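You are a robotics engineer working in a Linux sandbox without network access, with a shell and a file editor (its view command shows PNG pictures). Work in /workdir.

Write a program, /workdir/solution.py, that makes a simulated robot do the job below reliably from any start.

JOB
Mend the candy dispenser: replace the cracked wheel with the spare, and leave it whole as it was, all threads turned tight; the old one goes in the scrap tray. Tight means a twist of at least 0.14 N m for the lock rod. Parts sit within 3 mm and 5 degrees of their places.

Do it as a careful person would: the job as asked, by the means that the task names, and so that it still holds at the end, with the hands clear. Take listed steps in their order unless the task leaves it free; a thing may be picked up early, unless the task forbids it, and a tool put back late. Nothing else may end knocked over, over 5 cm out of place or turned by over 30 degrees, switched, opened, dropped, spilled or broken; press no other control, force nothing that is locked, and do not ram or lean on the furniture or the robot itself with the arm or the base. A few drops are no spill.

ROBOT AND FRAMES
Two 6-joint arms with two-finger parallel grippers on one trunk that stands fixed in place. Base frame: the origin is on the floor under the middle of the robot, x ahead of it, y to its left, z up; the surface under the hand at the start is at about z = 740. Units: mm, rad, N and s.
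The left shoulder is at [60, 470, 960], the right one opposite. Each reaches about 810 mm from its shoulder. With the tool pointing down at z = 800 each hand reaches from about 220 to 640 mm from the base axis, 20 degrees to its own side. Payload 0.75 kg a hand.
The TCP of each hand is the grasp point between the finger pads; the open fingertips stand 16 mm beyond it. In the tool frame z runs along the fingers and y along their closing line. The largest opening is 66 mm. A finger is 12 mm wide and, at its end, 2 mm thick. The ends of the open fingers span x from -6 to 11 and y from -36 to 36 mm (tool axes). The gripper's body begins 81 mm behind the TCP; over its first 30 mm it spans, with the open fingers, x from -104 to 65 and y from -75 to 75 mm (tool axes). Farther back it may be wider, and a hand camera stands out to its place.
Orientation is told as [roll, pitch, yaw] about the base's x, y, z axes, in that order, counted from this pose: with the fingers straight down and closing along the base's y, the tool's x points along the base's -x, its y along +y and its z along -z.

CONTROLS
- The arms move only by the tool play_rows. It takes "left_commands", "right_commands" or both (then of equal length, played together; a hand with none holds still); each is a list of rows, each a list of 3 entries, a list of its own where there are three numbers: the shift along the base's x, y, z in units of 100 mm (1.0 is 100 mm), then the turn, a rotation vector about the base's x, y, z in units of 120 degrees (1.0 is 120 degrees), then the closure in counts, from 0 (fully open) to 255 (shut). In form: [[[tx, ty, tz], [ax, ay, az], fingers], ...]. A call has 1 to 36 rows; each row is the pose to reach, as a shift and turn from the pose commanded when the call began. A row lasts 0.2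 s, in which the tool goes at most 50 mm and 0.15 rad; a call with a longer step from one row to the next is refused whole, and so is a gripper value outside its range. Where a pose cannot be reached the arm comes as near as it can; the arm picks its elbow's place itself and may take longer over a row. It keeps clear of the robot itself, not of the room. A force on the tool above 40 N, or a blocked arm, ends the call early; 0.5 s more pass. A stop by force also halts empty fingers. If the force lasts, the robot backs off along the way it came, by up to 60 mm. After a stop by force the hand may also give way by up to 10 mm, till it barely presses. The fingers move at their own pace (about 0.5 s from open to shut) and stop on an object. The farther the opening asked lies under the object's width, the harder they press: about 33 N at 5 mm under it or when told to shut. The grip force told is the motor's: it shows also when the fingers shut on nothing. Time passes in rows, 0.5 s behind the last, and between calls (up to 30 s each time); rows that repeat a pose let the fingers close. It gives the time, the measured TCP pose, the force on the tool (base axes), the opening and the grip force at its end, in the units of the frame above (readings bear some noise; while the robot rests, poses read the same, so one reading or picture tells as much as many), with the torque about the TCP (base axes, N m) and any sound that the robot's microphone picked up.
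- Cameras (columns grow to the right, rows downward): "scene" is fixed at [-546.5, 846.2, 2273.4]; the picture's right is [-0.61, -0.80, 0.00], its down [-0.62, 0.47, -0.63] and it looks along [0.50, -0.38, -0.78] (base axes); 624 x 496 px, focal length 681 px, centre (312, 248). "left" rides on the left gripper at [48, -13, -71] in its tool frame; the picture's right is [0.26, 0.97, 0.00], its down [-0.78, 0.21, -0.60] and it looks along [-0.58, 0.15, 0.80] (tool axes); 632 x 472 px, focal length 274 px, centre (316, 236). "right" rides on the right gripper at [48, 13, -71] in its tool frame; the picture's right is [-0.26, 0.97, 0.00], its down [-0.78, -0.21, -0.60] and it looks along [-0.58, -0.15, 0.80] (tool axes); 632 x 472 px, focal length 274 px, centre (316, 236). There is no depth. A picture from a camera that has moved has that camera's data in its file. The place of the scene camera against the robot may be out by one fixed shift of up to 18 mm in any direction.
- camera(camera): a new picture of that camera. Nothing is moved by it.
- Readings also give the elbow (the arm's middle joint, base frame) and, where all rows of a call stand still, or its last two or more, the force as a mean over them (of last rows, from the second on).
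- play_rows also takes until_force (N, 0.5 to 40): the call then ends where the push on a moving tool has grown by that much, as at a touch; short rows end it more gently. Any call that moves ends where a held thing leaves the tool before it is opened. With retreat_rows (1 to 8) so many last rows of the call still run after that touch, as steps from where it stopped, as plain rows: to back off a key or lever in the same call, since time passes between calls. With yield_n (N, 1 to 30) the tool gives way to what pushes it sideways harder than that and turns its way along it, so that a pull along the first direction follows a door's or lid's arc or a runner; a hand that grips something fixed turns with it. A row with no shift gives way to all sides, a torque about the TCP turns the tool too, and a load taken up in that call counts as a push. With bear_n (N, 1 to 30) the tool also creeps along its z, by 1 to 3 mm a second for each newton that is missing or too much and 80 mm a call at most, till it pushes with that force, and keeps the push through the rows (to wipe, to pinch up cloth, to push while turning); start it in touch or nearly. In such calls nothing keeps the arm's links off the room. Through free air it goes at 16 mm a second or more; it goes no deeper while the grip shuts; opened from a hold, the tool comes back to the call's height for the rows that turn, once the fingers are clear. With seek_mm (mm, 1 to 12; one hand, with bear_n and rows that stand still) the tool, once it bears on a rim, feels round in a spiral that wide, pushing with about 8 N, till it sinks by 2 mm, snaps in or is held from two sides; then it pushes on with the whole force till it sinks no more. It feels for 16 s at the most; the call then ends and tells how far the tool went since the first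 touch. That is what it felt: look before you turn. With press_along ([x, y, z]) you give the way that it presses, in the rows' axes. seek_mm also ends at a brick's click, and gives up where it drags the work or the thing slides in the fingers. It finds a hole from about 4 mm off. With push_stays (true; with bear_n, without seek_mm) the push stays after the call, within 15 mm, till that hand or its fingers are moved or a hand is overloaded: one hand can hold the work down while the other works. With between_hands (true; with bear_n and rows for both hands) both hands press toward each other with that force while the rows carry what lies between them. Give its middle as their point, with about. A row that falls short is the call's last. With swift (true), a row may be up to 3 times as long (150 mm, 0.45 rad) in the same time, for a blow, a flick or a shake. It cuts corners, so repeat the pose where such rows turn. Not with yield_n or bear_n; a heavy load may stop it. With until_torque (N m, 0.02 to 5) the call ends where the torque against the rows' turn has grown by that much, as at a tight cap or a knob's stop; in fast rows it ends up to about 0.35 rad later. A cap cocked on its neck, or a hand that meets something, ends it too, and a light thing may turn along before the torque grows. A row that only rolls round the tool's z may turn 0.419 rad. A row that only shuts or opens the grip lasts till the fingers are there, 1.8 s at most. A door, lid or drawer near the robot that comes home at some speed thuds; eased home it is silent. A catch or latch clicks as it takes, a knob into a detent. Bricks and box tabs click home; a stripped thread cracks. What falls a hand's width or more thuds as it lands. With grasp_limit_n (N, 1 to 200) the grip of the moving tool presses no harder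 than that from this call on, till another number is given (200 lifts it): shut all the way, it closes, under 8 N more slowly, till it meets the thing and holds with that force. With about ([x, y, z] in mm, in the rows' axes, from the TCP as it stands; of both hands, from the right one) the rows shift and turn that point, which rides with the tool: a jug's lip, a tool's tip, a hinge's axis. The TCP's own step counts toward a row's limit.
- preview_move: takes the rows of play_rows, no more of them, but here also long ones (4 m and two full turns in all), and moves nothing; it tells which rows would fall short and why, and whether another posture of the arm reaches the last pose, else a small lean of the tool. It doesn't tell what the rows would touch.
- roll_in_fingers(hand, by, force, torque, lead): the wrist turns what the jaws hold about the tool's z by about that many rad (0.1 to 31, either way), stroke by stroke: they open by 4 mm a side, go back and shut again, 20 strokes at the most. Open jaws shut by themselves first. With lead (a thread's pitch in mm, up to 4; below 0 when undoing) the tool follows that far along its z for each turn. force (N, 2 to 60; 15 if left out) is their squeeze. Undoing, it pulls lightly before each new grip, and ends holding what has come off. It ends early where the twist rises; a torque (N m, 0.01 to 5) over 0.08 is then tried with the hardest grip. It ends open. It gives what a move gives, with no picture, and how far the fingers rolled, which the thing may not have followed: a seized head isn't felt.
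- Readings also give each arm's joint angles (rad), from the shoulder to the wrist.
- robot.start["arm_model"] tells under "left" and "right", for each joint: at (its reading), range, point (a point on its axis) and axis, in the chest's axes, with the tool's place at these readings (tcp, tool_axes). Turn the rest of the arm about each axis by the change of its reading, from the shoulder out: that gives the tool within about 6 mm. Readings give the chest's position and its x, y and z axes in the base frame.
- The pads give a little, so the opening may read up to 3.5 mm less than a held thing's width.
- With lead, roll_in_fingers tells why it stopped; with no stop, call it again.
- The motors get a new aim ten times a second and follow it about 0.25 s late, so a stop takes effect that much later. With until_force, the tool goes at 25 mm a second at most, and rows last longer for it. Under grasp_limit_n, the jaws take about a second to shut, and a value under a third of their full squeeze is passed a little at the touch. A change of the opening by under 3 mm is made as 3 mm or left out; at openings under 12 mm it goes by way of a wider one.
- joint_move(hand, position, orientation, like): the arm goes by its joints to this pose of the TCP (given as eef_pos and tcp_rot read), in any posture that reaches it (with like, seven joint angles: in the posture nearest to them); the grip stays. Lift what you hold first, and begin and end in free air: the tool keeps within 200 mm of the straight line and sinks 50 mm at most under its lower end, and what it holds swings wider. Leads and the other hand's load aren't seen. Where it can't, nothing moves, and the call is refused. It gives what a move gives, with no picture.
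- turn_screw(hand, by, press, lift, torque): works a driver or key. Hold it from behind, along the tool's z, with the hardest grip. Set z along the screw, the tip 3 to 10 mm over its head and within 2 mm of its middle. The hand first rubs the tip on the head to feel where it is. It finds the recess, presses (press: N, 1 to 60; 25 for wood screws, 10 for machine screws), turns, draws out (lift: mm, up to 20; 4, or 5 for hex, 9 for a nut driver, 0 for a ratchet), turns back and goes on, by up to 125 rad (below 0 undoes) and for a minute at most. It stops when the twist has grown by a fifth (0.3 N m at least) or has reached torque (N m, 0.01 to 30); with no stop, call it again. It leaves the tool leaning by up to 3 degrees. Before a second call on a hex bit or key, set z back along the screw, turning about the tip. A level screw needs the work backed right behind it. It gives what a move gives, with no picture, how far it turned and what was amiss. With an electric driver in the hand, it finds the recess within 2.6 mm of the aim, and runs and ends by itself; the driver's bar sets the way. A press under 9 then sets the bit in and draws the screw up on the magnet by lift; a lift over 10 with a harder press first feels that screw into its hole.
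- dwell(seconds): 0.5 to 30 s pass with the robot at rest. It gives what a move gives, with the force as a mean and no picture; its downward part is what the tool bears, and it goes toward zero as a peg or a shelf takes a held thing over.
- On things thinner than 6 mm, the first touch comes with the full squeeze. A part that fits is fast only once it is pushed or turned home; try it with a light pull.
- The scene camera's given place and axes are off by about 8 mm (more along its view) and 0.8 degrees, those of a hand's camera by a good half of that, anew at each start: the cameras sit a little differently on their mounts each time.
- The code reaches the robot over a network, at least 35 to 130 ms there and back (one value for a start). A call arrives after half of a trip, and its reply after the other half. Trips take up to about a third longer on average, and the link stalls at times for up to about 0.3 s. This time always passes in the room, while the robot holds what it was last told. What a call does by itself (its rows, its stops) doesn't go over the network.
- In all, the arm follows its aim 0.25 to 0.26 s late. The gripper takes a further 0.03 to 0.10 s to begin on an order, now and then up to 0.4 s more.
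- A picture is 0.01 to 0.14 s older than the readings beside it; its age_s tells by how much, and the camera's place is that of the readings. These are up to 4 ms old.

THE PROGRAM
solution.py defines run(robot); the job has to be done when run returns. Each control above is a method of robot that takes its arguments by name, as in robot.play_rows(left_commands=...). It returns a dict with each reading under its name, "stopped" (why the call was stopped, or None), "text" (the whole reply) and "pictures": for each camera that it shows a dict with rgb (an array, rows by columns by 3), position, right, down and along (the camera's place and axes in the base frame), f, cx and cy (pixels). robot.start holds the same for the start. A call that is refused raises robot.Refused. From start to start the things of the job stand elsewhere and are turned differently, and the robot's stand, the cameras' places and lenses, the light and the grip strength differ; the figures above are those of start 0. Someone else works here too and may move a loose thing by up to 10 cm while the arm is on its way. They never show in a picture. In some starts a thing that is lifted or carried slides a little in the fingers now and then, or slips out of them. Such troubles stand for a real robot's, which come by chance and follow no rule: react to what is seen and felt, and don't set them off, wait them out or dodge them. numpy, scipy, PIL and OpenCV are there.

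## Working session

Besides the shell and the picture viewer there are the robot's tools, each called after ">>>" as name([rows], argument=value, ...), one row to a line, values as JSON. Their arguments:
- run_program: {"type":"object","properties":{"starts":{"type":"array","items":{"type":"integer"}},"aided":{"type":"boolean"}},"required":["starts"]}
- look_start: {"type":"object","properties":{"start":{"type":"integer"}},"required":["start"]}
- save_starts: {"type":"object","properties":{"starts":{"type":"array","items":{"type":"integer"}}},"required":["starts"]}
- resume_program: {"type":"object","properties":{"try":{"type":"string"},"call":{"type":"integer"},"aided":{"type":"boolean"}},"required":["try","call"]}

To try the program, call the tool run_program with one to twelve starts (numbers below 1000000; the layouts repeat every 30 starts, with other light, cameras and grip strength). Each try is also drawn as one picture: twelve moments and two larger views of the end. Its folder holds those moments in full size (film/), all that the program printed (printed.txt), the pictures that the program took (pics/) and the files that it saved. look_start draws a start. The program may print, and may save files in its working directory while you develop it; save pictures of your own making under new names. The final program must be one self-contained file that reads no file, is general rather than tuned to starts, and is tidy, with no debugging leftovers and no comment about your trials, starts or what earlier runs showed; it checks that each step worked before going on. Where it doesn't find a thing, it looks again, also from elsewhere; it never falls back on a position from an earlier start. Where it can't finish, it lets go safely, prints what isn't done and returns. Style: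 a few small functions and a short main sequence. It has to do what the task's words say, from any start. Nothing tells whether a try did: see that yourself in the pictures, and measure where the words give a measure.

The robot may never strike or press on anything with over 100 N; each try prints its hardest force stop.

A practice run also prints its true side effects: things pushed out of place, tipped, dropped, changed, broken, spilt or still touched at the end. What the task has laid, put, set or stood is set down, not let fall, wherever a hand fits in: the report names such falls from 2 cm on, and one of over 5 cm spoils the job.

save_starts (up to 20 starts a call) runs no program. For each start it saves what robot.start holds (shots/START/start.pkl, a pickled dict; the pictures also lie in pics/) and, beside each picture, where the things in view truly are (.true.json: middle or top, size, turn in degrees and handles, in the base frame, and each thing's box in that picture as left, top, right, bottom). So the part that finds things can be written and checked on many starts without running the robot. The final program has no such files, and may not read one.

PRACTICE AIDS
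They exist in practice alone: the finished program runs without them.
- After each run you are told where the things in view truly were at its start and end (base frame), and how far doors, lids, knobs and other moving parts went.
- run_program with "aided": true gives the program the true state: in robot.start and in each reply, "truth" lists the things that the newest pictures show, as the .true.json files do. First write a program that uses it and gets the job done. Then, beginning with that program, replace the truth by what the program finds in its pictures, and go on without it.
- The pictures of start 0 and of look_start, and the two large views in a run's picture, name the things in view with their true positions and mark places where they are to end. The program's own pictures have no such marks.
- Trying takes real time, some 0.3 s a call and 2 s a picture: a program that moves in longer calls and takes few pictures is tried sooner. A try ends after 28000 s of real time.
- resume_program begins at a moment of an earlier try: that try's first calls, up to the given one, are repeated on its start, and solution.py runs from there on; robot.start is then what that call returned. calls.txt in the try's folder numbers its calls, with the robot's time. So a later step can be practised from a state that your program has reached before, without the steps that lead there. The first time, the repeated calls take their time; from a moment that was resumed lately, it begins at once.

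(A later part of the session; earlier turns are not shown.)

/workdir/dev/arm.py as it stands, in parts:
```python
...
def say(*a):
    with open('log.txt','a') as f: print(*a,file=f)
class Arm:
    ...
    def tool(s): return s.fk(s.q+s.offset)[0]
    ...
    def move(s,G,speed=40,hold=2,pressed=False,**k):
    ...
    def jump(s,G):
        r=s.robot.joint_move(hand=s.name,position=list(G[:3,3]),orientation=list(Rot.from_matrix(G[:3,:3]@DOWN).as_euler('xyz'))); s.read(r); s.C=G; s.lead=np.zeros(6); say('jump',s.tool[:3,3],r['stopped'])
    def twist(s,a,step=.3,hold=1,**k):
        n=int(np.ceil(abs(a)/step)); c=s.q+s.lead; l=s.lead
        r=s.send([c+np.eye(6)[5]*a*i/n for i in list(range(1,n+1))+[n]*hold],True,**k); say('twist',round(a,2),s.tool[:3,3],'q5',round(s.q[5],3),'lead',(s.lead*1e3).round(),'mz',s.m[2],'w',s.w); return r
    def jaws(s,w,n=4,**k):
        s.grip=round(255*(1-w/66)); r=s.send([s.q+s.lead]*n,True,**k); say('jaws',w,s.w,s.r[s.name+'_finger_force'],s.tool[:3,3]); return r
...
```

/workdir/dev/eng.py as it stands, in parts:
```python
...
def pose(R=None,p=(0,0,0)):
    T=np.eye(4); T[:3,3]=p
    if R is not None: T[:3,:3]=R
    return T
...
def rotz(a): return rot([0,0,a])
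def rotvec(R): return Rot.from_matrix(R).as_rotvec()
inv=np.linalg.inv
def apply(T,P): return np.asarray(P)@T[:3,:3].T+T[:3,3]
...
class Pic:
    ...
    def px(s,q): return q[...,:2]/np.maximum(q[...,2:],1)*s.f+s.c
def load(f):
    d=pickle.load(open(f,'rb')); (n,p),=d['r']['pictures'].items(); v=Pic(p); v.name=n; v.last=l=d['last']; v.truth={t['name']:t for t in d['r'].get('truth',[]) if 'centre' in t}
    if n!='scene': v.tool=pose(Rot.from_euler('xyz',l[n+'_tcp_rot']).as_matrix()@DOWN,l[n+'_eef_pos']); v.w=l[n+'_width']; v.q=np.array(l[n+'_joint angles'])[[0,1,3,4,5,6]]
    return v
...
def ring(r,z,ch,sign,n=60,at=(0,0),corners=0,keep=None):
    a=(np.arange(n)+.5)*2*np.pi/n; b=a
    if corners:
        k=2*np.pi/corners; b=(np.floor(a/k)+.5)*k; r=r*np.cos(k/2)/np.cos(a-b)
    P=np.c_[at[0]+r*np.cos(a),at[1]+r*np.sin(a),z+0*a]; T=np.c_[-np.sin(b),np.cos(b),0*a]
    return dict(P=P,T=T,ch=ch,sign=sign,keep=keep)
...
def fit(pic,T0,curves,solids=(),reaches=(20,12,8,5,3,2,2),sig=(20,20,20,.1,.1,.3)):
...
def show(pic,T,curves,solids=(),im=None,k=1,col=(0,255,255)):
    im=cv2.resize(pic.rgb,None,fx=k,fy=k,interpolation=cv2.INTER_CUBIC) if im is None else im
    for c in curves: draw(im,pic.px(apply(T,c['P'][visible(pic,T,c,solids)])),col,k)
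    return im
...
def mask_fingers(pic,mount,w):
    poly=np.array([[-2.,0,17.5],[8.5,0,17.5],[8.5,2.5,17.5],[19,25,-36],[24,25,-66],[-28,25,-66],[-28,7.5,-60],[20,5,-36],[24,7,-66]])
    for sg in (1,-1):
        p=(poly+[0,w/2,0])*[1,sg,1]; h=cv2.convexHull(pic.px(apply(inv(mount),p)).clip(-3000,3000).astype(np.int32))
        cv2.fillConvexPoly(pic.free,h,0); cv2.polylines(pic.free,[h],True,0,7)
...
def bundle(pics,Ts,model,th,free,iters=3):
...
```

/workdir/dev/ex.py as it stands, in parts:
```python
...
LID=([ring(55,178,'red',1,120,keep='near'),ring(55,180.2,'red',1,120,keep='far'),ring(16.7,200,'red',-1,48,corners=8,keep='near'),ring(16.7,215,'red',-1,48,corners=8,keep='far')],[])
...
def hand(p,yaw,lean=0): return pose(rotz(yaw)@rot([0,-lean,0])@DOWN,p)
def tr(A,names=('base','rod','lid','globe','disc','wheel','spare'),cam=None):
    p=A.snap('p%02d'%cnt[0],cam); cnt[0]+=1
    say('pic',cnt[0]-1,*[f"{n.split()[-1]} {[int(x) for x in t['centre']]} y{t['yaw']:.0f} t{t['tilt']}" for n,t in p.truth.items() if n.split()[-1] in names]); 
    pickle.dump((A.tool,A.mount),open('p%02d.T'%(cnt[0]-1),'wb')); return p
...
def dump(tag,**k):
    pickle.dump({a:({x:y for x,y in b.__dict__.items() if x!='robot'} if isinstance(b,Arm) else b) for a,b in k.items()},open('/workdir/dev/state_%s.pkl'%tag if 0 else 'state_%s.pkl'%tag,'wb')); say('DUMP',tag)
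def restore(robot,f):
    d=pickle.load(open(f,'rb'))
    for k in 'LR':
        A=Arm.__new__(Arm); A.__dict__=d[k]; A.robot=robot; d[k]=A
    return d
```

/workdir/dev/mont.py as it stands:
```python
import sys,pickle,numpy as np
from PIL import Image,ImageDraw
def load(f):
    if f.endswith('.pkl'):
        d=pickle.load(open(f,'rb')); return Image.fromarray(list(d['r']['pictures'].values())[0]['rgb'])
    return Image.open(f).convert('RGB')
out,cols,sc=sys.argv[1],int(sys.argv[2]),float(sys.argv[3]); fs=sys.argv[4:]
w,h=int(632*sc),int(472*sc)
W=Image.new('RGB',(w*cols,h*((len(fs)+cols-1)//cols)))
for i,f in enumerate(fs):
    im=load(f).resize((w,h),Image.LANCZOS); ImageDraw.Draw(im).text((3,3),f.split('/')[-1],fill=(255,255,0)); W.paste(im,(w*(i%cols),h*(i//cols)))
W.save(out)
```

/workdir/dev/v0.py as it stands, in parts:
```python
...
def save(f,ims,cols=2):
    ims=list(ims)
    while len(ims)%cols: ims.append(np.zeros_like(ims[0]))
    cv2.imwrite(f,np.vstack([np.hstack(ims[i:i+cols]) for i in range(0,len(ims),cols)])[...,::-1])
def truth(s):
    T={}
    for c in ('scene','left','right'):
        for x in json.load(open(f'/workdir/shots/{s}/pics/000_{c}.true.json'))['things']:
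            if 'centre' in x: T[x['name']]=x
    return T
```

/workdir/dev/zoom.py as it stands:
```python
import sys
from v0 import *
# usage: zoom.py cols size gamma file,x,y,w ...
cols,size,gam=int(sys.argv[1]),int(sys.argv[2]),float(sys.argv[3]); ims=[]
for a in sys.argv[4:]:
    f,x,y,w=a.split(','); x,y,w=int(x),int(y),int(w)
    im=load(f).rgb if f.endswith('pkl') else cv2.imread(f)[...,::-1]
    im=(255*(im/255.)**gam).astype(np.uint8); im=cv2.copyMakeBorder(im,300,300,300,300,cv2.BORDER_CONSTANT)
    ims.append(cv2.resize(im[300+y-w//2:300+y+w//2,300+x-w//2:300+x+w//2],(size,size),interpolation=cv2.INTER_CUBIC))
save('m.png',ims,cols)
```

```bash
cd /workdir && cat runs/015*/log.txt; tail -1 runs/015*/calls.txt; python dev/mont.py dev/m.png 2 1 runs/015*/p1{3,4}.pkl
```

```text
jump [299.   17.2 895.8] None
jaws 0 30.6 32.9 [292.94 210.73 959.49]
left move [292.94 210.73 962.49] miss [ 0.01  0.01 -2.8   0.04 -0.05 -0.  ] qerr [ 0.6  3.   6.2 -1.1 -9.3  1. ] f [  1.2  -0.8 -12. ] w 30.6 [16.   5.5]
twist 1.57 [292.74 210.63 960.09] q5 -0.095 lead [  1. -17.  -5.  -2.   1.  14.] mz -0.14 w 30.6
pic 0 base [297, 203, 802] y-29 t0 globe [302, 212, 876] y-29 t0 lid [302, 212, 926] y-29 t0 rod [302, 212, 912] y-121 t0
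twist 1.57 [292.44 210.33 960.28] q5 1.484 lead [  0. -16.  -4.  -2.   1.   6.] mz -0.08 w 30.6
pic 1 base [297, 203, 802] y-29 t0 globe [302, 212, 876] y-29 t0 lid [302, 212, 926] y-29 t0 rod [302, 212, 912] y-31 t0
left move [292.44 210.33 966.28] miss [-2.09  2.92 -4.91  0.95  0.55  0.18] qerr [ 1.1  5.8 10.3 -4.1  2.7  5.5] f [ -2.6   3.1 -22.2] w 30.6 [16.   5.5]
pic 2 base [294, 207, 802] y-29 t0 globe [300, 215, 876] y-29 t0 lid [300, 215, 926] y-29 t0 rod [300, 215, 912] y-30 t0
pic 3 base [294, 207, 802] y-29 t0 globe [300, 215, 876] y-29 t0 lid [300, 215, 926] y-29 t0 rod [300, 215, 912] y-30 t0
twist -1.57 [290.81 213.71 961.38] q5 -0.083 lead [  3. -18.  -5.  -3.   2.   1.] mz 0.06 w 30.6
DUMP r
left move [292.92 210.62 961.09] miss [-0.5   0.1   1.02  0.33  0.3  -0.09] qerr [ 0.8  2.5 -6.7  0.1 12.  -0.7] f [-9.7 11.6 -3.6] w 30.6 [15.4  5.5]
pic 4 base [289, 214, 803] y-88 t1 globe [301, 213, 877] y-88 t1 lid [301, 212, 927] y-88 t1 rod [301, 212, 913] y-119 t1
jaws 52 52.4 0.1 [294.84 207.43 963.94]
pic 5 base [288, 215, 802] y-88 t0 globe [298, 215, 876] y-89 t0 lid [299, 215, 926] y-89 t0 rod [299, 215, 912] y-119 t0
left move [292.89 210.61 946.09] miss [ 2.78 -3.98  6.61 -1.39 -1.23 -0.11] qerr [  1.2  -7.1 -14.5   0.8  -1.4   1.4] f [ 1.2 -1.8  4.8] w 52.4 [15.4  5.5]
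pic 6 base [288, 215, 802] y-88 t0 globe [298, 215, 876] y-89 t0 lid [299, 215, 926] y-89 t0 rod [299, 215, 912] y-119 t0
DUMP a
jaws 0 36.3 32.8 [295.94 206.79 952.3 ]
pic 7 base [288, 215, 802] y-88 t0 globe [298, 215, 876] y-89 t0 lid [299, 215, 926] y-89 t0 rod [299, 215, 912] y-119 t0
pic 8 base [288, 215, 802] y-88 t0 globe [298, 215, 876] y-89 t0 lid [299, 215, 926] y-89 t0 rod [299, 215, 912] y-119 t0
left move [292.91 210.62 958.09] miss [-0.   -0.83 -2.09 -0.37  0.08 -0.15] qerr [ -1.4   1.9   5.1   5.6 -10.8  -5.9] f [-4.   4.7 -6. ] w 36.3 [15.4  6.1]
pic 9 base [288, 216, 803] y-88 t1 globe [297, 217, 877] y-89 t1 lid [296, 219, 930] y-89 t1 rod [297, 217, 913] y-119 t1
pic 10 base [288, 216, 803] y-88 t1 globe [297, 217, 877] y-89 t1 lid [296, 219, 930] y-89 t1 rod [297, 217, 913] y-119 t1
left move [292.96 210.63 980.09] miss [ -3.6    4.93 -12.93   1.57   1.78  -0.06] qerr [-1.5 21.6 19.4 -0.7  4.1  0.2] f [ -2.1   1.3 -25.9] w 30.6 [15.4  6.1]
pic 11 base [285, 219, 804] y-88 t1 globe [297, 220, 878] y-91 t1 lid [295, 221, 928] y-91 t1 rod [295, 222, 914] y-119 t1
pic 12 base [285, 219, 804] y-88 t1 globe [297, 220, 878] y-91 t1 lid [295, 221, 928] y-91 t1 rod [295, 222, 914] y-119 t1
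left move [ 293.1   210.67 1050.09] miss [ 1.49 -1.44 -5.14  0.81  0.7  -0.13] qerr [-0.2 19.9 -6.1 -0.4  4.9 -2.4] f [  2.7  -3.8 -25.9] w 30.6 [15.4  6.1]
pic 13 base [294, 210, 881] y-88 t3 globe [304, 212, 956] y-91 t3 lid [302, 214, 1006] y-91 t3 rod [301, 214, 991] y-119 t3
pic 14 base [294, 210, 881] y-88 t3 globe [304, 212, 956] y-91 t3 lid [302, 214, 1006] y-91 t3 rod [301, 214, 991] y-119 t3
DUMP b
92 123.7 s camera
```

View /workdir/dev/m.png

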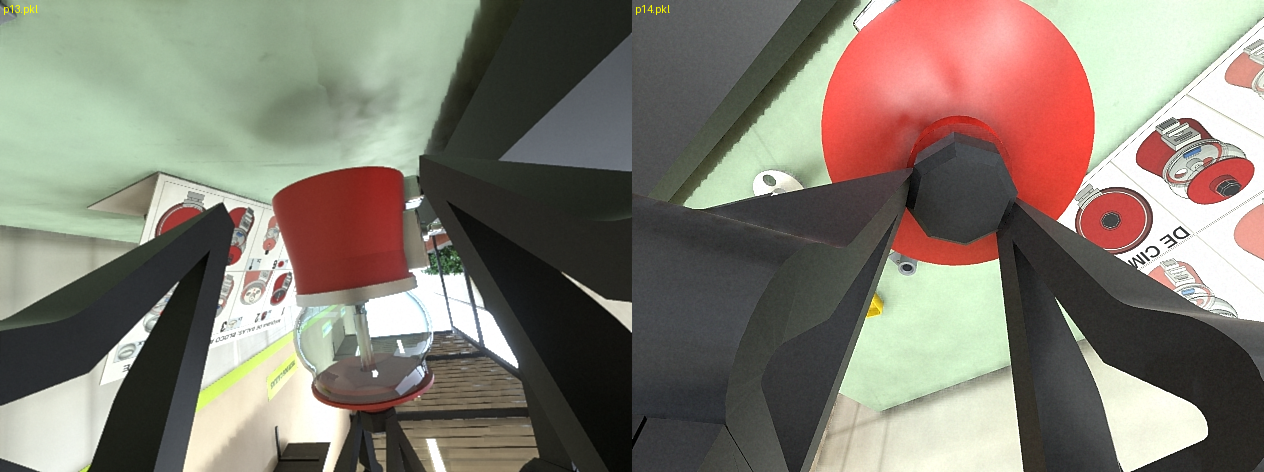

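```bash
cd /workdir && cat > solution.py <<'E'
import sys; sys.path.insert(0,'/workdir/dev')
from ex import *
def knob(L,W):
    p=tr(L,('base','rod')); mask_fingers(p,L.mount,p.w); t=p.truth['lock rod']
    T=inv(L.tool@L.mount)@pose(rotz(np.radians(t['yaw']-2)),W[:3,3])
    T,i=fit(p,T,LID[0][:2],[],(15,8,4,2,2),sig=(20,20,20,.005,.005,.001))
    K,j=fit(p,T@pose(None,[0,0,t['centre'][2]-908]),LID[0][2:],[],(6,4,3,2,2),sig=(.2,.2,5,.001,.001,.1))
    say('KNOB',(inv(T)@K)[:3,3],t['foot_top_z'],L.f)
def run(robot):
    d=restore(robot,'/workdir/runs/012_start0/state_b8.pkl'); L,R,W,y=d['L'],d['R'],d['W'],d['y']
    knob(L,W)
    for k in range(6):
        L.jaws(0,3); knob(L,W)
        for i in range(4):
            L.twist(np.pi/4); knob(L,W)
        L.jaws(44,3); L.twist(-np.pi,.4)
E
```

```text
(no output)
```

>>> resume_program(try="012_start0", call=63, aided=true)

```text
start 0: the program ran to its end; ended at 164 s after 73 calls; force stops 0; side effects: none; picture: runs/016_start0/film.png
truly, at the start (base frame, mm): candy dispenser base middle [297.0, 203.0, 802.0], turned -29.0 degrees; spare middle [267.0, -77.0, 751.0], turned 164.0 degrees; brush disc middle [302.0, 212.0, 843.0], turned -29.0 degrees; candy dispenser globe middle [302.0, 212.0, 876.0], turned -29.0 degrees; candy dispenser lid middle [302.0, 212.0, 926.0], turned -29.0 degrees; lock rod middle [302.0, 212.0, 908.0], turned -29.0 degrees; cracked wheel middle [302.0, 212.0, 821.0], turned -29.0 degrees; scrap tray top [462.0, -177.0, 744.0], turned -106.0 degrees; leaflet middle [561.0, 453.0, 873.0], turned -74.0 degrees; scrap tray middle [462.0, -177.0, 753.0], turned -106.0 degrees
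truly, at the end (base frame, mm): candy dispenser base middle [297.0, 203.0, 802.0], turned -29.0 degrees; spare middle [267.0, -77.0, 751.0], turned 164.0 degrees; brush disc middle [302.0, 212.0, 843.0], turned -29.0 degrees; candy dispenser globe middle [302.0, 212.0, 876.0], turned -29.0 degrees; candy dispenser lid middle [302.0, 212.0, 926.0], turned -29.0 degrees; lock rod middle [303.0, 212.0, 913.0], turned 147.0 degrees; scrap tray top [462.0, -177.0, 744.0], turned -106.0 degrees; scrap tray middle [462.0, -177.0, 753.0], turned -106.0 degrees; leaflet middle [561.0, 453.0, 873.0], turned -74.0 degrees
```

```bash
cd /workdir && grep -v '^pic' runs/016*/log.txt | cut -c1-120
```

```text
KNOB [-0.09 -0.    2.79] [861.0, 961.0] [-1.2  0.4  2.1]
jaws 0 30.6 33.3 [292.94 210.73 959.49]
KNOB [-0.07 -0.    2.76] [861.0, 961.0] [ 0.7 -1.   4.1]
twist 0.79 [292.95 210.84 959.49] q5 -0.877 lead [ 1. 16. -3.  1.  7. 12.] mz -0.08 w 30.6
KNOB [-0.05 -0.    3.13] [862.0, 961.0] [ 0.6 -0.4  7.4]
twist 0.79 [292.85 210.74 959.59] q5 -0.088 lead [ 1. 17. -3.  1.  7.  8.] mz -0.04 w 30.6
KNOB [ 0.07 -0.01  3.42] [862.0, 961.0] [-0.2 -0.1  9.3]
twist 0.79 [292.75 210.64 959.68] q5 0.694 lead [ 0. 17. -3.  1.  8. 12.] mz -0.11 w 30.6
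KNOB [ 0.11 -0.    3.27] [862.0, 961.0] [-0.2 -1.5  9.5]
twist 0.79 [292.65 210.44 959.78] q5 1.479 lead [-0. 17. -3. -0.  8. 12.] mz -0.03 w 30.6
KNOB [0.1  0.08 3.01] [862.0, 962.0] [ 0.8 -1.3  8.9]
jaws 44 43.5 0.0 [292.75 210.54 959.78]
twist -3.14 [292.66 210.25 958.42] q5 -1.645 lead [-1. 12. -2.  0.  7. -5.] mz 0.06 w 43.5
jaws 0 30.6 32.6 [292.56 210.35 958.43]
KNOB [0.04 0.02 3.22] [862.0, 962.0] [0.3 0.6 1.4]
twist 0.79 [292.76 210.45 958.52] q5 -0.874 lead [-0. 13. -2.  1.  7.  8.] mz -0.07 w 30.6
KNOB [0.03 0.02 3.52] [862.0, 962.0] [-0.4 -1.   6.3]
twist 0.79 [292.76 210.35 958.72] q5 -0.089 lead [-1. 13. -1.  1.  6.  9.] mz -0.09 w 30.6
KNOB [-0.07  0.02  3.79] [862.0, 962.0] [ 1.4 -3.4  6.4]
twist 0.79 [292.75 210.44 958.72] q5 0.693 lead [ 0. 13. -2. -0.  6. 12.] mz -0.09 w 30.6
KNOB [-0.12  0.03  3.8 ] [862.0, 962.0] [-0.8 -0.4  7.2]
twist 0.79 [292.75 210.34 958.91] q5 1.481 lead [-0. 14. -2. -0.  7. 10.] mz -0.05 w 30.6
KNOB [-0.08 -0.09  3.48] [862.0, 962.0] [0.1 0.9 6.8]
jaws 44 43.5 0.0 [292.85 210.54 958.91]
twist -3.14 [293.14 210.73 958.81] q5 -1.644 lead [ 1. 13. -2.  0.  7. -6.] mz 0.01 w 43.5
jaws 0 30.6 33.3 [293.14 210.73 958.91]
KNOB [-0.03 -0.04  3.75] [862.0, 962.0] [-1.   1.1  2.1]
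twist 0.79 [293.44 211.13 958.82] q5 -0.873 lead [ 2. 13. -2.  1.  6.  8.] mz -0.05 w 30.6
KNOB [-0.05 -0.03  4.09] [863.0, 962.0] [-1.1  1.8  6.2]
twist 0.79 [292.93 211.12 958.84] q5 -0.092 lead [ 2. 13. -2. -1.  4. 13.] mz -0.09 w 30.6
KNOB [ 0.06 -0.01  4.34] [863.0, 962.0] [-3.7  4.2  6. ]
twist 0.79 [292.03 210.72 959.04] q5 0.693 lead [ 1. 15. -3. -4.  4. 13.] mz -0.08 w 30.6
KNOB [ 0.08 -0.03  4.33] [863.0, 962.0] [-2.9  1.6  5.2]
twist 0.79 [292.15 210.24 959.11] q5 1.481 lead [-1. 15. -3. -2.  6. 10.] mz -0.07 w 30.6
KNOB [0.06 0.06 3.92] [863.0, 963.0] [-0.8 -0.9  6.2]
jaws 44 43.5 0.0 [292.25 210.34 959.11]
twist -3.14 [292.65 210.74 959.02] q5 -1.647 lead [ 0. 14. -2.  0.  6. -3.] mz 0.02 w 43.5
jaws 0 30.8 32.9 [292.75 210.64 959.01]
KNOB [0.01 0.04 4.21] [863.0, 963.0] [ 0.8 -1.2  1.3]
twist 0.79 [292.85 210.64 959.12] q5 -0.874 lead [ 0. 14. -1.  1.  5.  9.] mz -0.1 w 30.8
KNOB [0.04 0.04 4.6 ] [863.0, 963.0] [0.  0.5 7.1]
twist 0.79 [292.56 210.65 959.21] q5 -0.084 lead [-1. 15. -2.  1.  5.  4.] mz -0.11 w 30.6
KNOB [-0.08  0.02  4.79] [863.0, 963.0] [-1.7  1.2  7.3]
twist 0.79 [292.35 210.54 959.32] q5 0.697 lead [-1. 15. -2. -0.  4.  9.] mz -0.04 w 30.6
KNOB [-0.1   0.05  4.72] [863.0, 963.0] [-1.8 -0.7  8.9]
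twist 0.79 [292.35 210.24 959.4 ] q5 1.487 lead [-0. 15. -2. -2.  6.  4.] mz -0.04 w 30.6
KNOB [-0.08 -0.07  4.48] [863.0, 963.0] [ 0.9 -1.1  8.8]
jaws 44 43.5 0.0 [292.35 210.24 959.4 ]
twist -3.14 [292.76 210.65 959.39] q5 -1.647 lead [-1. 16. -3.  2.  8. -4.] mz 0.07 w 43.5
jaws 0 30.6 32.8 [293.04 210.63 959.4 ]
KNOB [-0.02 -0.05  4.74] [863.0, 963.0] [0.  0.6 3. ]
twist 0.79 [292.96 210.76 959.49] q5 -0.874 lead [-1. 16. -3.  4.  7.  9.] mz -0.08 w 30.6
KNOB [ 0.01 -0.03  4.99] [864.0, 963.0] [ 2.2 -1.3 10.2]
twist 0.79 [292.86 210.66 959.6 ] q5 -0.085 lead [-1. 15. -1.  3.  5.  6.] mz -0.07 w 30.6
KNOB [ 0.13 -0.01  5.27] [864.0, 963.0] [ 2.8 -5.   9.7]
twist 0.79 [292.85 210.64 959.61] q5 0.697 lead [-0. 15. -1.  1.  5.  9.] mz -0.07 w 30.6
KNOB [ 0.11 -0.01  5.38] [864.0, 963.0] [0.1 0.2 6.9]
twist 0.79 [292.75 210.54 959.6 ] q5 1.489 lead [-0. 16. -2.  0.  6.  2.] mz -0.01 w 30.6
KNOB [ 0.1  -0.01  5.21] [864.0, 963.0] [ 0.8 -0.1  7.3]
jaws 44 43.5 0.0 [292.75 210.54 959.6 ]
twist -3.14 [292.85 210.64 959.6 ] q5 -1.646 lead [ 1. 15. -1.  0.  6. -5.] mz 0.0 w 43.5
jaws 0 30.8 33.3 [292.96 210.75 959.6 ]
KNOB [-0.05 -0.1   4.78] [864.0, 963.0] [ 0.1 -0.3  3.3]
twist 0.79 [292.85 210.44 959.59] q5 -0.872 lead [-0. 15. -2.  1.  6.  7.] mz 0.0 w 30.8
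KNOB [-0.06  0.04  5.13] [864.0, 963.0] [ 0.2 -1.6  3.8]
twist 0.79 [292.45 210.54 959.51] q5 -0.086 lead [-0. 16. -2. -0.  5.  6.] mz -0.02 w 30.8
KNOB [-0.05 -0.06  5.48] [864.0, 963.0] [0.  0.3 2.4]
twist 0.79 [292.44 210.44 959.51] q5 0.703 lead [ 0. 15. -2. -1.  5.  3.] mz -0.03 w 30.8
KNOB [-0.05 -0.12  4.73] [864.0, 963.0] [-0.2  0.   2.6]
twist 0.79 [292.85 210.24 959.48] q5 1.488 lead [-0. 16. -2.  0.  8.  3.] mz -0.01 w 30.8
KNOB [-0.11 -0.08  4.91] [864.0, 963.0] [ 1.  -1.2  4.2]
jaws 44 43.7 0.1 [292.95 210.34 959.48]
twist -3.14 [293.27 210.76 959.48] q5 -1.639 lead [ -1.  16.  -3.   5.   9. -12.] mz 0.06 w 43.7
```

```bash
cd /workdir
tail -1 runs/016*/calls.txt
cat > solution.py <<'E'
import sys; sys.path.insert(0,'/workdir/dev')
from ex import *
def run(robot):
    d=restore(robot,'/workdir/runs/012_start0/state_b8.pkl'); L,R,W,y=d['L'],d['R'],d['W'],d['y']
    R.jump(hand([300,20,900],1.45,.8))
    N=('base','rod','lid','globe')
    for k in range(6):
        L.jaws(0,3); L.twist(np.pi); L.jaws(44,3); L.twist(-np.pi if k<5 else -np.pi/2,.4)
    y+=np.pi/2
    dump('r',L=L,R=R,W=W,y=y)
    L.jaws(52); tr(R,N)
    L.move(hand(apply(W,[0,0,206]),y),speed=8); tr(L,N)
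    dump('a',L=L,R=R,W=W,y=y)
    L.jaws(0); tr(R,N); tr(L,N)
    for z in (218,240,310):
        L.move(hand(apply(W,[0,0,z]),y),speed=10); tr(R,N); tr(L,N)
    dump('b',L=L,R=R,W=W,y=y)
E
```

```text
136 163.6 s play_rows
```

>>> resume_program(try="012_start0", call=63, aided=true)

```text
start 0: the program ran to its end; ended at 159 s after 41 calls; force stops 0; side effects: sm lid is still touched; picture: runs/017_start0/film.png
truly, at the start (base frame, mm): candy dispenser base middle [297.0, 203.0, 802.0], turned -29.0 degrees; spare middle [267.0, -77.0, 751.0], turned 164.0 degrees; brush disc middle [302.0, 212.0, 843.0], turned -29.0 degrees; candy dispenser globe middle [302.0, 212.0, 876.0], turned -29.0 degrees; candy dispenser lid middle [302.0, 212.0, 926.0], turned -29.0 degrees; lock rod middle [302.0, 212.0, 908.0], turned -29.0 degrees; cracked wheel middle [302.0, 212.0, 821.0], turned -29.0 degrees; scrap tray top [462.0, -177.0, 744.0], turned -106.0 degrees; leaflet middle [561.0, 453.0, 873.0], turned -74.0 degrees; scrap tray middle [462.0, -177.0, 753.0], turned -106.0 degrees
truly, at the end (base frame, mm): candy dispenser base middle [297.0, 203.0, 802.0], turned -29.0 degrees; spare middle [267.0, -77.0, 751.0], turned 164.0 degrees; brush disc middle [302.0, 212.0, 843.0], turned -29.0 degrees; candy dispenser globe middle [302.0, 212.0, 876.0], turned -29.0 degrees; candy dispenser lid middle [302.0, 213.0, 1030.0], turned -30.0 degrees; lock rod middle [302.0, 212.0, 1011.0], turned 150.0 degrees; scrap tray middle [462.0, -177.0, 753.0], turned -106.0 degrees; leaflet middle [561.0, 453.0, 873.0], turned -74.0 degrees
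```

```bash
cd /workdir && tail -22 runs/017*/log.txt; tail -1 runs/017*/calls.txt; python dev/mont.py dev/m.png 2 1 runs/017*/p0{8,9}.pkl
```

```text
twist 3.14 [293.13 210.52 958.96] q5 1.479 lead [ 2. 16. -5. -3. 12. 11.] mz -0.03 w 30.6
jaws 44 44.5 0.1 [293.24 210.63 958.96]
twist -1.57 [293.45 210.64 958.97] q5 -0.074 lead [ 1. 16. -4.  1. 11. -6.] mz 0.03 w 44.5
DUMP r
jaws 52 52.4 0.1 [293.35 210.54 958.97]
pic 0 base [297, 203, 802] y-29 t0 globe [302, 212, 876] y-29 t0 lid [302, 212, 926] y-29 t0 rod [302, 212, 913] y150 t0
left move [292.89 210.61 946.09] miss [-0.3   0.14 -0.09 -0.36 -0.59 -0.16] qerr [ 0.2 -3.9  5.2  0.4 -6.3 -2.7] f [ 1.3 -0.9  5.6] w 52.4 [16.   4.9]
pic 1 base [297, 203, 802] y-29 t0 globe [302, 212, 876] y-29 t0 lid [302, 212, 926] y-29 t0 rod [302, 212, 913] y150 t0
DUMP a
jaws 0 36.7 32.7 [292.59 210.75 945.63]
pic 2 base [297, 203, 802] y-29 t0 globe [302, 212, 876] y-29 t0 lid [302, 212, 926] y-29 t0 rod [302, 212, 913] y150 t0
pic 3 base [297, 203, 802] y-29 t0 globe [302, 212, 876] y-29 t0 lid [302, 212, 926] y-29 t0 rod [302, 212, 913] y150 t0
left move [292.91 210.62 958.09] miss [-0.66  1.12 -2.64  0.28 -0.11 -0.  ] qerr [-0.2  6.4  1.4 -1.   4.1  1.8] f [-0.1 -0.1 -9.7] w 36.7 [17.6  5.1]
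pic 4 base [297, 203, 802] y-29 t0 globe [302, 212, 876] y-29 t0 lid [302, 213, 936] y-30 t0 rod [302, 213, 917] y150 t0
pic 5 base [297, 203, 802] y-29 t0 globe [302, 212, 876] y-29 t0 lid [302, 213, 936] y-30 t0 rod [302, 213, 917] y150 t0
left move [292.96 210.63 980.09] miss [ 0.35 -0.29  0.96  0.19 -0.17 -0.03] qerr [-0.4 -0.7 -2.5  0.4  1.2 -1. ] f [-0.2  0.3 -9.8] w 36.7 [17.6  5.1]
pic 6 base [297, 203, 802] y-29 t0 globe [302, 212, 876] y-29 t0 lid [303, 212, 961] y-30 t0 rod [303, 211, 943] y150 t0
pic 7 base [297, 203, 802] y-29 t0 globe [302, 212, 876] y-29 t0 lid [303, 212, 961] y-30 t0 rod [303, 211, 943] y150 t0
left move [ 293.1   210.67 1050.09] miss [-0.79  0.78 -0.62  0.18 -0.16  0.01] qerr [ 0.1 -3.5  6.2  0.2 -2.6  0.7] f [ 1.   0.6 -9.6] w 36.7 [17.6  5.1]
pic 8 base [297, 203, 802] y-29 t0 globe [302, 212, 876] y-29 t0 lid [302, 213, 1030] y-30 t0 rod [302, 212, 1011] y150 t0
pic 9 base [297, 203, 802] y-29 t0 globe [302, 212, 876] y-29 t0 lid [302, 213, 1030] y-30 t0 rod [302, 212, 1011] y150 t0
DUMP b
104 158.7 s camera
```

View /workdir/dev/m.png

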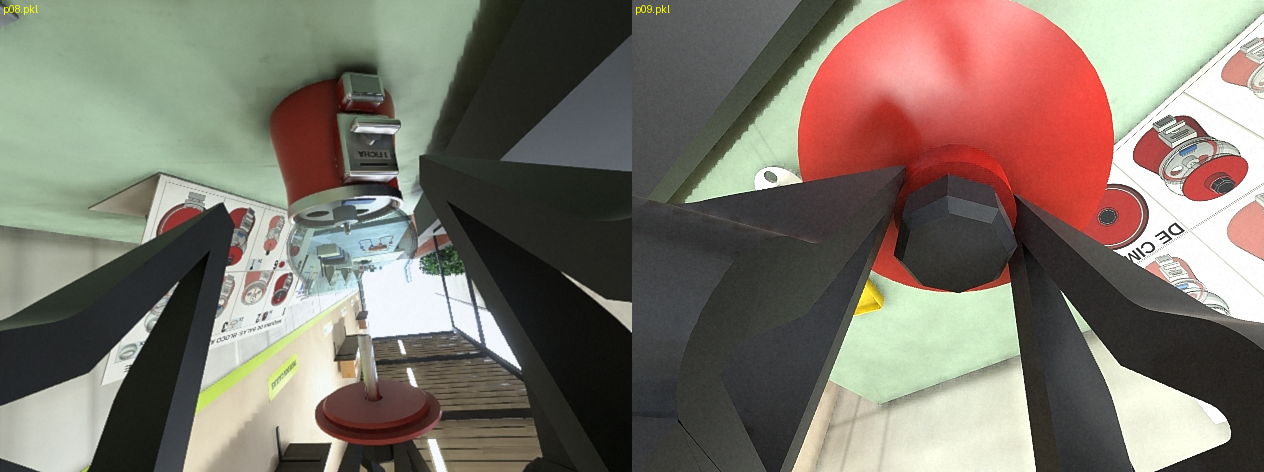

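```bash
cd /workdir && cat > solution.py <<'E'
import sys; sys.path.insert(0,'/workdir/dev')
from ex import *
def run(robot):
    d=restore(robot,'/workdir/runs/017_start0/state_b.pkl'); L,R,W,y=d['L'],d['R'],d['W'],d['y']
    N=('base','rod','lid','globe')
    L.move(hand([300,400,1050],y)); tr(L,N,'scene')
    for z in (120,95,80,60,45,38,33):
        L.move(hand([300,400,740+z],y),speed=40 if z==120 else 8); tr(L,N[1:3])
    L.jaws(56); tr(L,N[1:3])
    L.move(hand([300,400,900],y),speed=15); tr(L,N[1:3]); L.move(hand([300,400,1030],y))
    dump('c',L=L,R=R,W=W,y=y)
    for dx,dy,z,a in ((0,0,280,0),(0,0,230,0),(0,0,230,1.57),(0,0,230,-1.57),(-30,30,215,0),(30,30,215,0)):
        L.move(hand(apply(W,[0,0,z])+[dx,dy,0],y+a)); tr(L,N)
    dump('d',L=L,R=R,W=W,y=y)
E
```

```text
(no output)
```

>>> resume_program(try="017_start0", call=104, aided=true)

```text
start 0: the program ran to its end; ended at 208 s after 33 calls; force stops 0; side effects: none; picture: runs/018_start0/film.png
truly, at the start (base frame, mm): candy dispenser base middle [297.0, 203.0, 802.0], turned -29.0 degrees; spare middle [267.0, -77.0, 751.0], turned 164.0 degrees; brush disc middle [302.0, 212.0, 843.0], turned -29.0 degrees; candy dispenser globe middle [302.0, 212.0, 876.0], turned -29.0 degrees; candy dispenser lid middle [302.0, 212.0, 926.0], turned -29.0 degrees; lock rod middle [302.0, 212.0, 908.0], turned -29.0 degrees; cracked wheel middle [302.0, 212.0, 821.0], turned -29.0 degrees; scrap tray top [462.0, -177.0, 744.0], turned -106.0 degrees; leaflet middle [561.0, 453.0, 873.0], turned -74.0 degrees; scrap tray middle [462.0, -177.0, 753.0], turned -106.0 degrees
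truly, at the end (base frame, mm): candy dispenser base middle [297.0, 203.0, 802.0], turned -29.0 degrees; spare middle [267.0, -77.0, 751.0], turned 164.0 degrees; brush disc middle [302.0, 212.0, 843.0], turned -29.0 degrees; candy dispenser globe middle [302.0, 212.0, 876.0], turned -29.0 degrees; candy dispenser lid middle [309.0, 401.0, 754.0], turned -29.0 degrees; lock rod middle [310.0, 401.0, 790.0], turned 150.0 degrees; cracked wheel middle [302.0, 212.0, 821.0], turned -29.0 degrees; scrap tray middle [462.0, -177.0, 753.0], turned -106.0 degrees; leaflet middle [561.0, 453.0, 873.0], turned -74.0 degrees
```

```bash
cd /workdir && cut -c1-170 runs/018*/log.txt | head -24; tail -1 runs/018*/calls.txt; python dev/mont.py dev/m.png 3 .85 runs/018*/p{07,09,10,11,13,15}.pkl
```

```text
left move [ 300.  400. 1050.] miss [ 0.42 -0.39  4.61 -0.03 -0.91 -0.24] qerr [ 1.2 -7.8 -8.9 -0.2  3.1 -3.2] f [10.9 -4.   2. ] w 36.7 [17.6  5.1]
pic 0 base [297, 203, 802] y-29 t0 globe [302, 212, 876] y-29 t0 lid [310, 400, 1035] y-30 t1 rod [311, 400, 1016] y150 t1
left move [300. 400. 860.] miss [-0.85  0.07 -2.65  0.13  0.32  0.23] qerr [ 1.1  8.6  2.3 -0.7 -4.9  5.6] f [0.2 0.5 2.4] w 36.7 [17.6  5.1]
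pic 1 lid [308, 401, 838] y-29 t1 rod [309, 401, 819] y150 t1
left move [300. 400. 835.] miss [1.49 0.01 0.49 0.05 0.25 0.25] qerr [-2.5  1.5 -4.4  1.4  1.3 -3.2] f [ 1.3 -2.1  4.6] w 36.7 [17.6  5.1]
pic 2 lid [310, 401, 816] y-29 t1 rod [311, 400, 797] y150 t1
left move [300. 400. 820.] miss [0.52 0.18 0.95 0.07 0.24 0.27] qerr [-1.  -2.  -2.4 -0.6  4.5 -0.2] f [ 3.2 -1.4  5.4] w 36.7 [17.6  5.1]
pic 3 lid [309, 401, 802] y-29 t0 rod [310, 401, 790] y150 t0
left move [300. 400. 800.] miss [-0.33  0.2  -0.1   0.14  0.19  0.29] qerr [ 0.8 -0.8  1.8 -2.8 -1.6  3.5] f [ 1.9 -0.7  4.2] w 36.7 [17.6  5.1]
pic 4 lid [309, 402, 781] y-29 t0 rod [310, 401, 790] y150 t0
left move [300. 400. 785.] miss [ 0.4  -0.52 -0.73  0.13  0.23  0.3 ] qerr [ 1.2  4.1 -2.1  0.8 -1.4  0.7] f [ 2.3 -0.8  5.4] w 36.7 [17.6  5.1]
pic 5 lid [309, 401, 765] y-29 t1 rod [310, 401, 790] y150 t0
left move [300. 400. 778.] miss [0.2  0.08 1.03 0.08 0.11 0.42] qerr [-0.8 -4.5  0.7  0.6  1.6  0.8] f [ 2.5 -1.6  5.3] w 36.5 [17.6  5.1]
pic 6 lid [309, 401, 760] y-29 t0 rod [310, 401, 790] y150 t0
left move [300. 400. 773.] miss [-0.09 -0.08  0.02  0.09  0.11  0.42] qerr [ 0.6 -0.2  0.2 -0.5 -0.   1.1] f [1.7 0.5 6.8] w 36.5 [17.6  5.1]
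pic 7 lid [309, 401, 754] y-29 t0 rod [310, 401, 790] y150 t0
jaws 56 55.5 0.1 [299.82 399.73 773.02]
pic 8 lid [309, 401, 754] y-29 t0 rod [310, 401, 790] y150 t0
left move [300. 400. 900.] miss [-2.24  1.22 -0.29  0.11  0.29  0.19] qerr [-2.6 -5.4  6.6  0.6  2.  -7.1] f [-0.3  1.  -8.9] w 55.5 [17.6  5.1]
pic 9 lid [309, 401, 754] y-29 t0 rod [310, 401, 790] y150 t0
left move [ 300.  400. 1030.] miss [-0.06 -0.51 -0.79  0.1   0.26  0.15] qerr [ 2.   0.2  2.5  0.  -3.2  1.3] f [ 1.7  0.3 -8.4] w 55.5 [17.6  5.1]
DUMP c
left move [ 293.04  210.66 1020.09] miss [ 0.19  0.37 -0.78  0.71  0.46  0.2 ] qerr [ 1.5  6.5 -5.  -4.6  8.7  2.9] f [-7.2  9.9 -5.5] w 55.5 [17.6  5.1]
pic 10 base [297, 203, 802] y-29 t0 globe [302, 212, 876] y-29 t0 lid [309, 401, 754] y-29 t0 rod [310, 401, 790] y150 t0
137 208.2 s camera
```

View /workdir/dev/m.png

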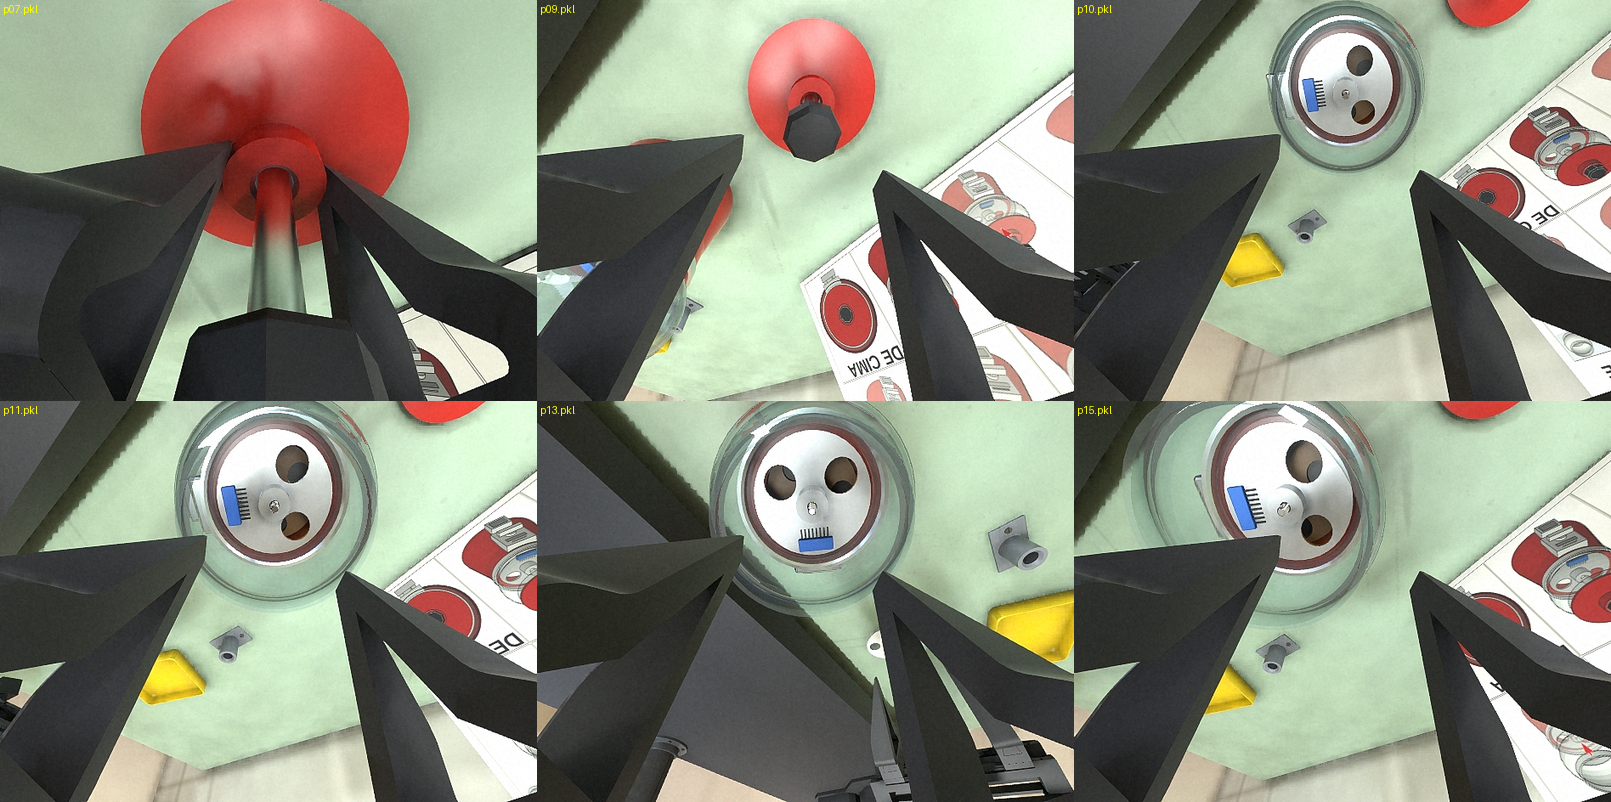

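```bash
cd /workdir/dev && python zoom.py 2 700 1 ../runs/017_start0/p08.pkl,350,215,190 ../runs/015_start0/p13.pkl,360,345,190 ../runs/018_start0/p11.pkl,325,120,280 ../runs/018_start0/p14.pkl,380,150,330
```

```text
(no output)
```

View /workdir/dev/m.png

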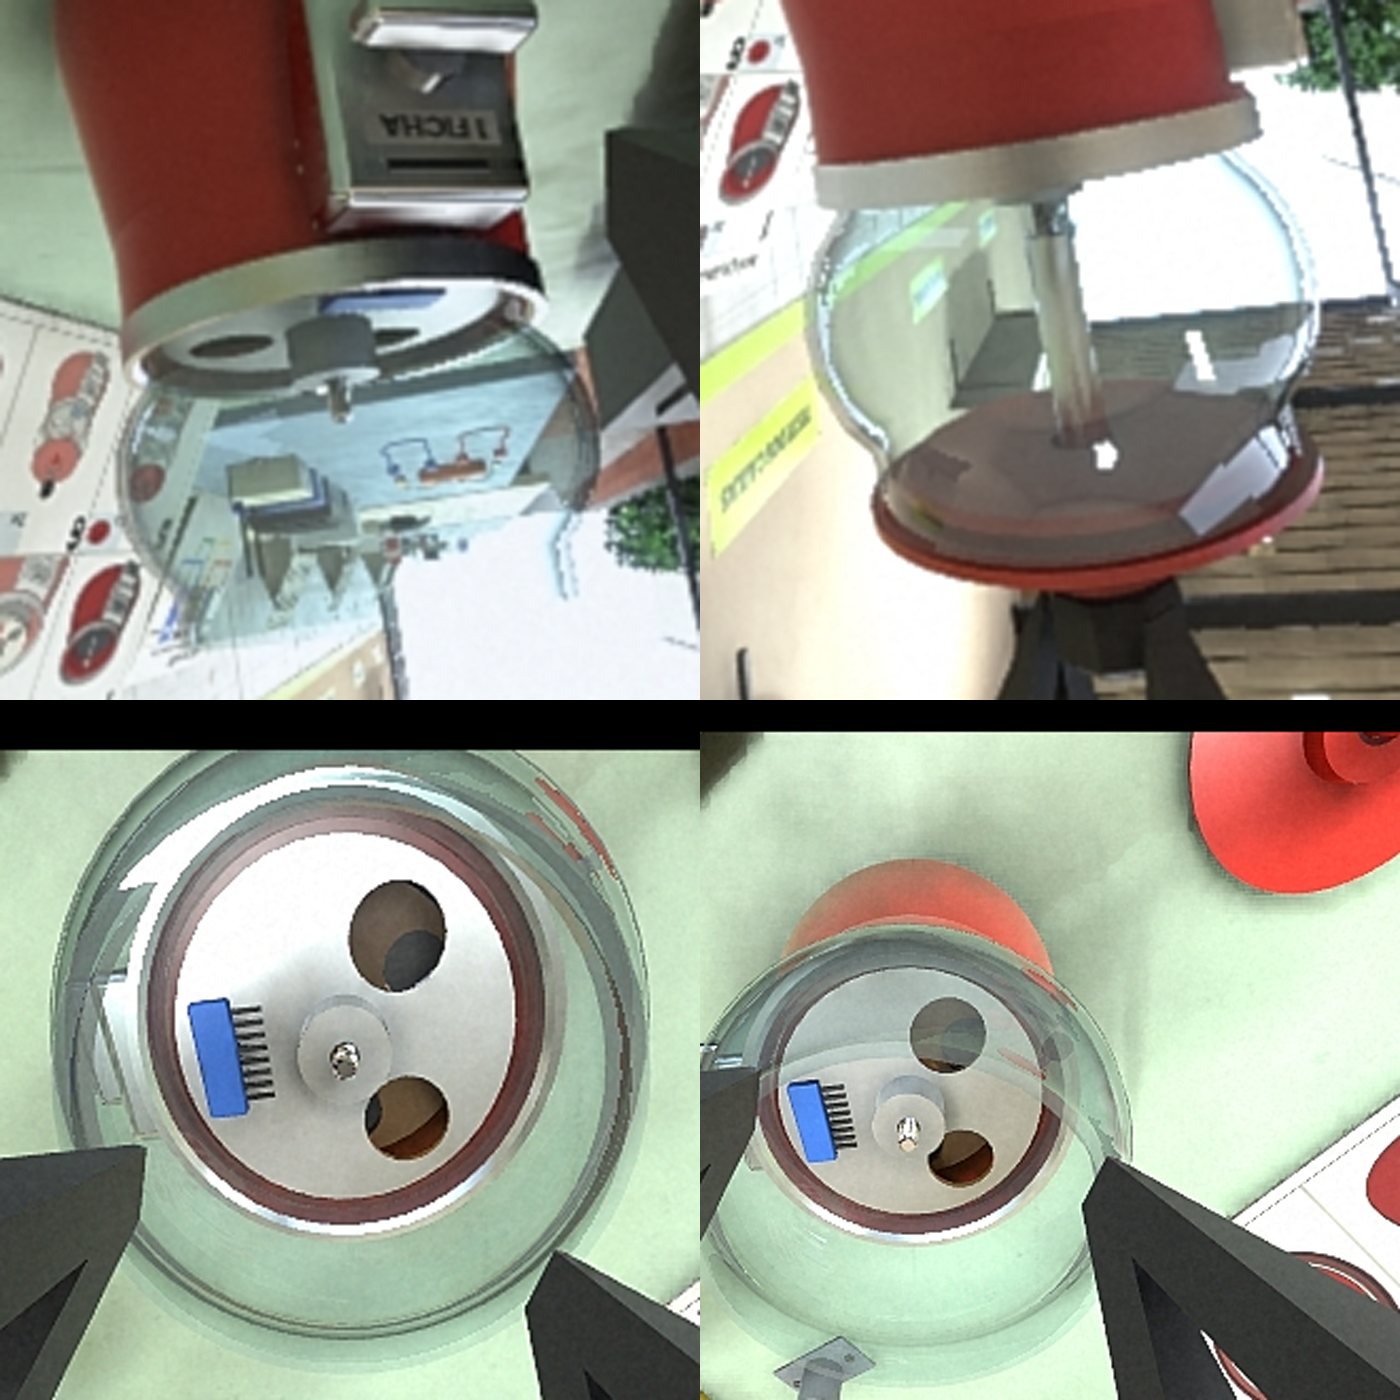

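```bash
cd /workdir/dev && cat >> eng.py <<'E'
def box(x0,x1,y0,y1,z,ch,sign,n=8,keep=None):
    c=np.array([[x0,y0,z],[x1,y0,z],[x1,y1,z],[x0,y1,z]],float); d=np.roll(c,-1,0)-c; t=np.linspace(.15,.85,n)[:,None,None]
    return dict(P=(c+t*d).reshape(-1,3),T=np.tile(d/np.linalg.norm(d,axis=1)[:,None],(n,1)),ch=ch,sign=sign,keep=keep)
E
cat > t12.py <<'E'
from ex import *
def model(t):
    return ([ring(t['r'],t['h'],'white',1,90),ring(t['rh'],18,'lum',0,40),box(-t['bx'],t['bx'],t['y0'],t['y1'],t['bz'],'blue',1,keep='far'),box(-t['bx'],t['bx'],t['y0'],t['y1'],t['h'],'blue',1,keep='near')]+[ring(t['ro'],t['h'],'white',-1,30,at=t['Ro']*np.array([np.cos(a),np.sin(a)])) for a in np.radians([t['a'],180-t['a']])]+[ring(t['rc'],t['zc'],'any',0,90)],[(12,2,18)])
th=dict(r=46,h=2,rh=12,bx=14,y0=-40,y1=-30,bz=7,ro=12,Ro=26,a=30,rc=57,zc=8)
pics=[];Ts=[]
for i in range(10,16):
    f='../runs/018_start0/p%02d'%i
    p=load(f+'.pkl'); tool,mount=pickle.load(open(f+'.T','rb')); mask_fingers(p,mount,p.w)
    W=pose(rotz(np.radians(-31)),[292.5,210.5,834]); T=inv(tool@mount)@W
    T,i=fit(p,T,*model(th),(15,12,8,5,3,2,2),sig=(10,10,10,.02,.02,.2)); pics.append(p);Ts.append(T); p.cam=tool@mount; X=p.cam@T; print(i['share'],X[:3,3],np.degrees(rotvec(X[:3,:3])))
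th=bundle(pics,Ts,model,th,[k for k in th if k!='r'],4)
ims=[]
for p,T in zip(pics,Ts):
    X=p.cam@T; print(X[:3,3],np.degrees(rotvec(X[:3,:3])))
    k=2; im=cv2.resize(p.rgb,None,fx=k,fy=k,interpolation=cv2.INTER_CUBIC)
    show(p,T,*model(th),im,k); show(p,T,[ring(52,84,'lum',0,40),ring(49,84,'lum',0,40)],[],im,k,(255,0,255))
    im=cv2.copyMakeBorder(im,300,300,300,300,0);u=(p.px(apply(T,[0,0,40]))*k).astype(int)+300; ims.append(im[u[1]-280:u[1]+280,u[0]-280:u[0]+280])
save('m.png',ims,3)
E
python t12.py
```

```text
0.762987012987013 [293.69 211.54 836.1 ] [ -0.26   0.19 -31.42]
0.6928104575163399 [293.35 210.59 835.35] [ -0.08  -0.44 -31.73]
0.694078947368421 [293.49 211.48 836.22] [  0.31  -0.16 -31.88]
0.7243589743589743 [293.07 210.89 835.03] [ -0.11   0.19 -32.23]
0.668918918918919 [292.9  210.03 834.73] [  0.36  -0.5  -30.23]
0.605072463768116 [292.43 211.9  834.7 ] [ -0.33  -0.5  -32.06]
{'h': '2.94+-0.15', 'rh': '12.01+-0.02', 'bx': '14.64+-0.04', 'y0': '-39.73+-0.06', 'y1': '-29.85+-0.06', 'bz': '7.61+-0.21', 'ro': '12.21+-0.01', 'Ro': '27.99+-0.02', 'a': '34.41+-0.05', 'rc': '57.53+-0.03', 'zc': '9.85+-0.16'} med 0.1
[293.83 211.2  833.93] [  0.12   0.04 -31.02]
[293.42 210.38 833.71] [  0.19  -0.13 -31.09]
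[293.57 211.43 833.81] [  0.22  -0.05 -31.15]
[293.04 210.71 833.6 ] [  0.16  -0.09 -31.13]
[292.95 209.94 833.91] [  0.25  -0.34 -30.95]
[292.42 211.73 833.45] [  0.09  -0.15 -31.21]
```

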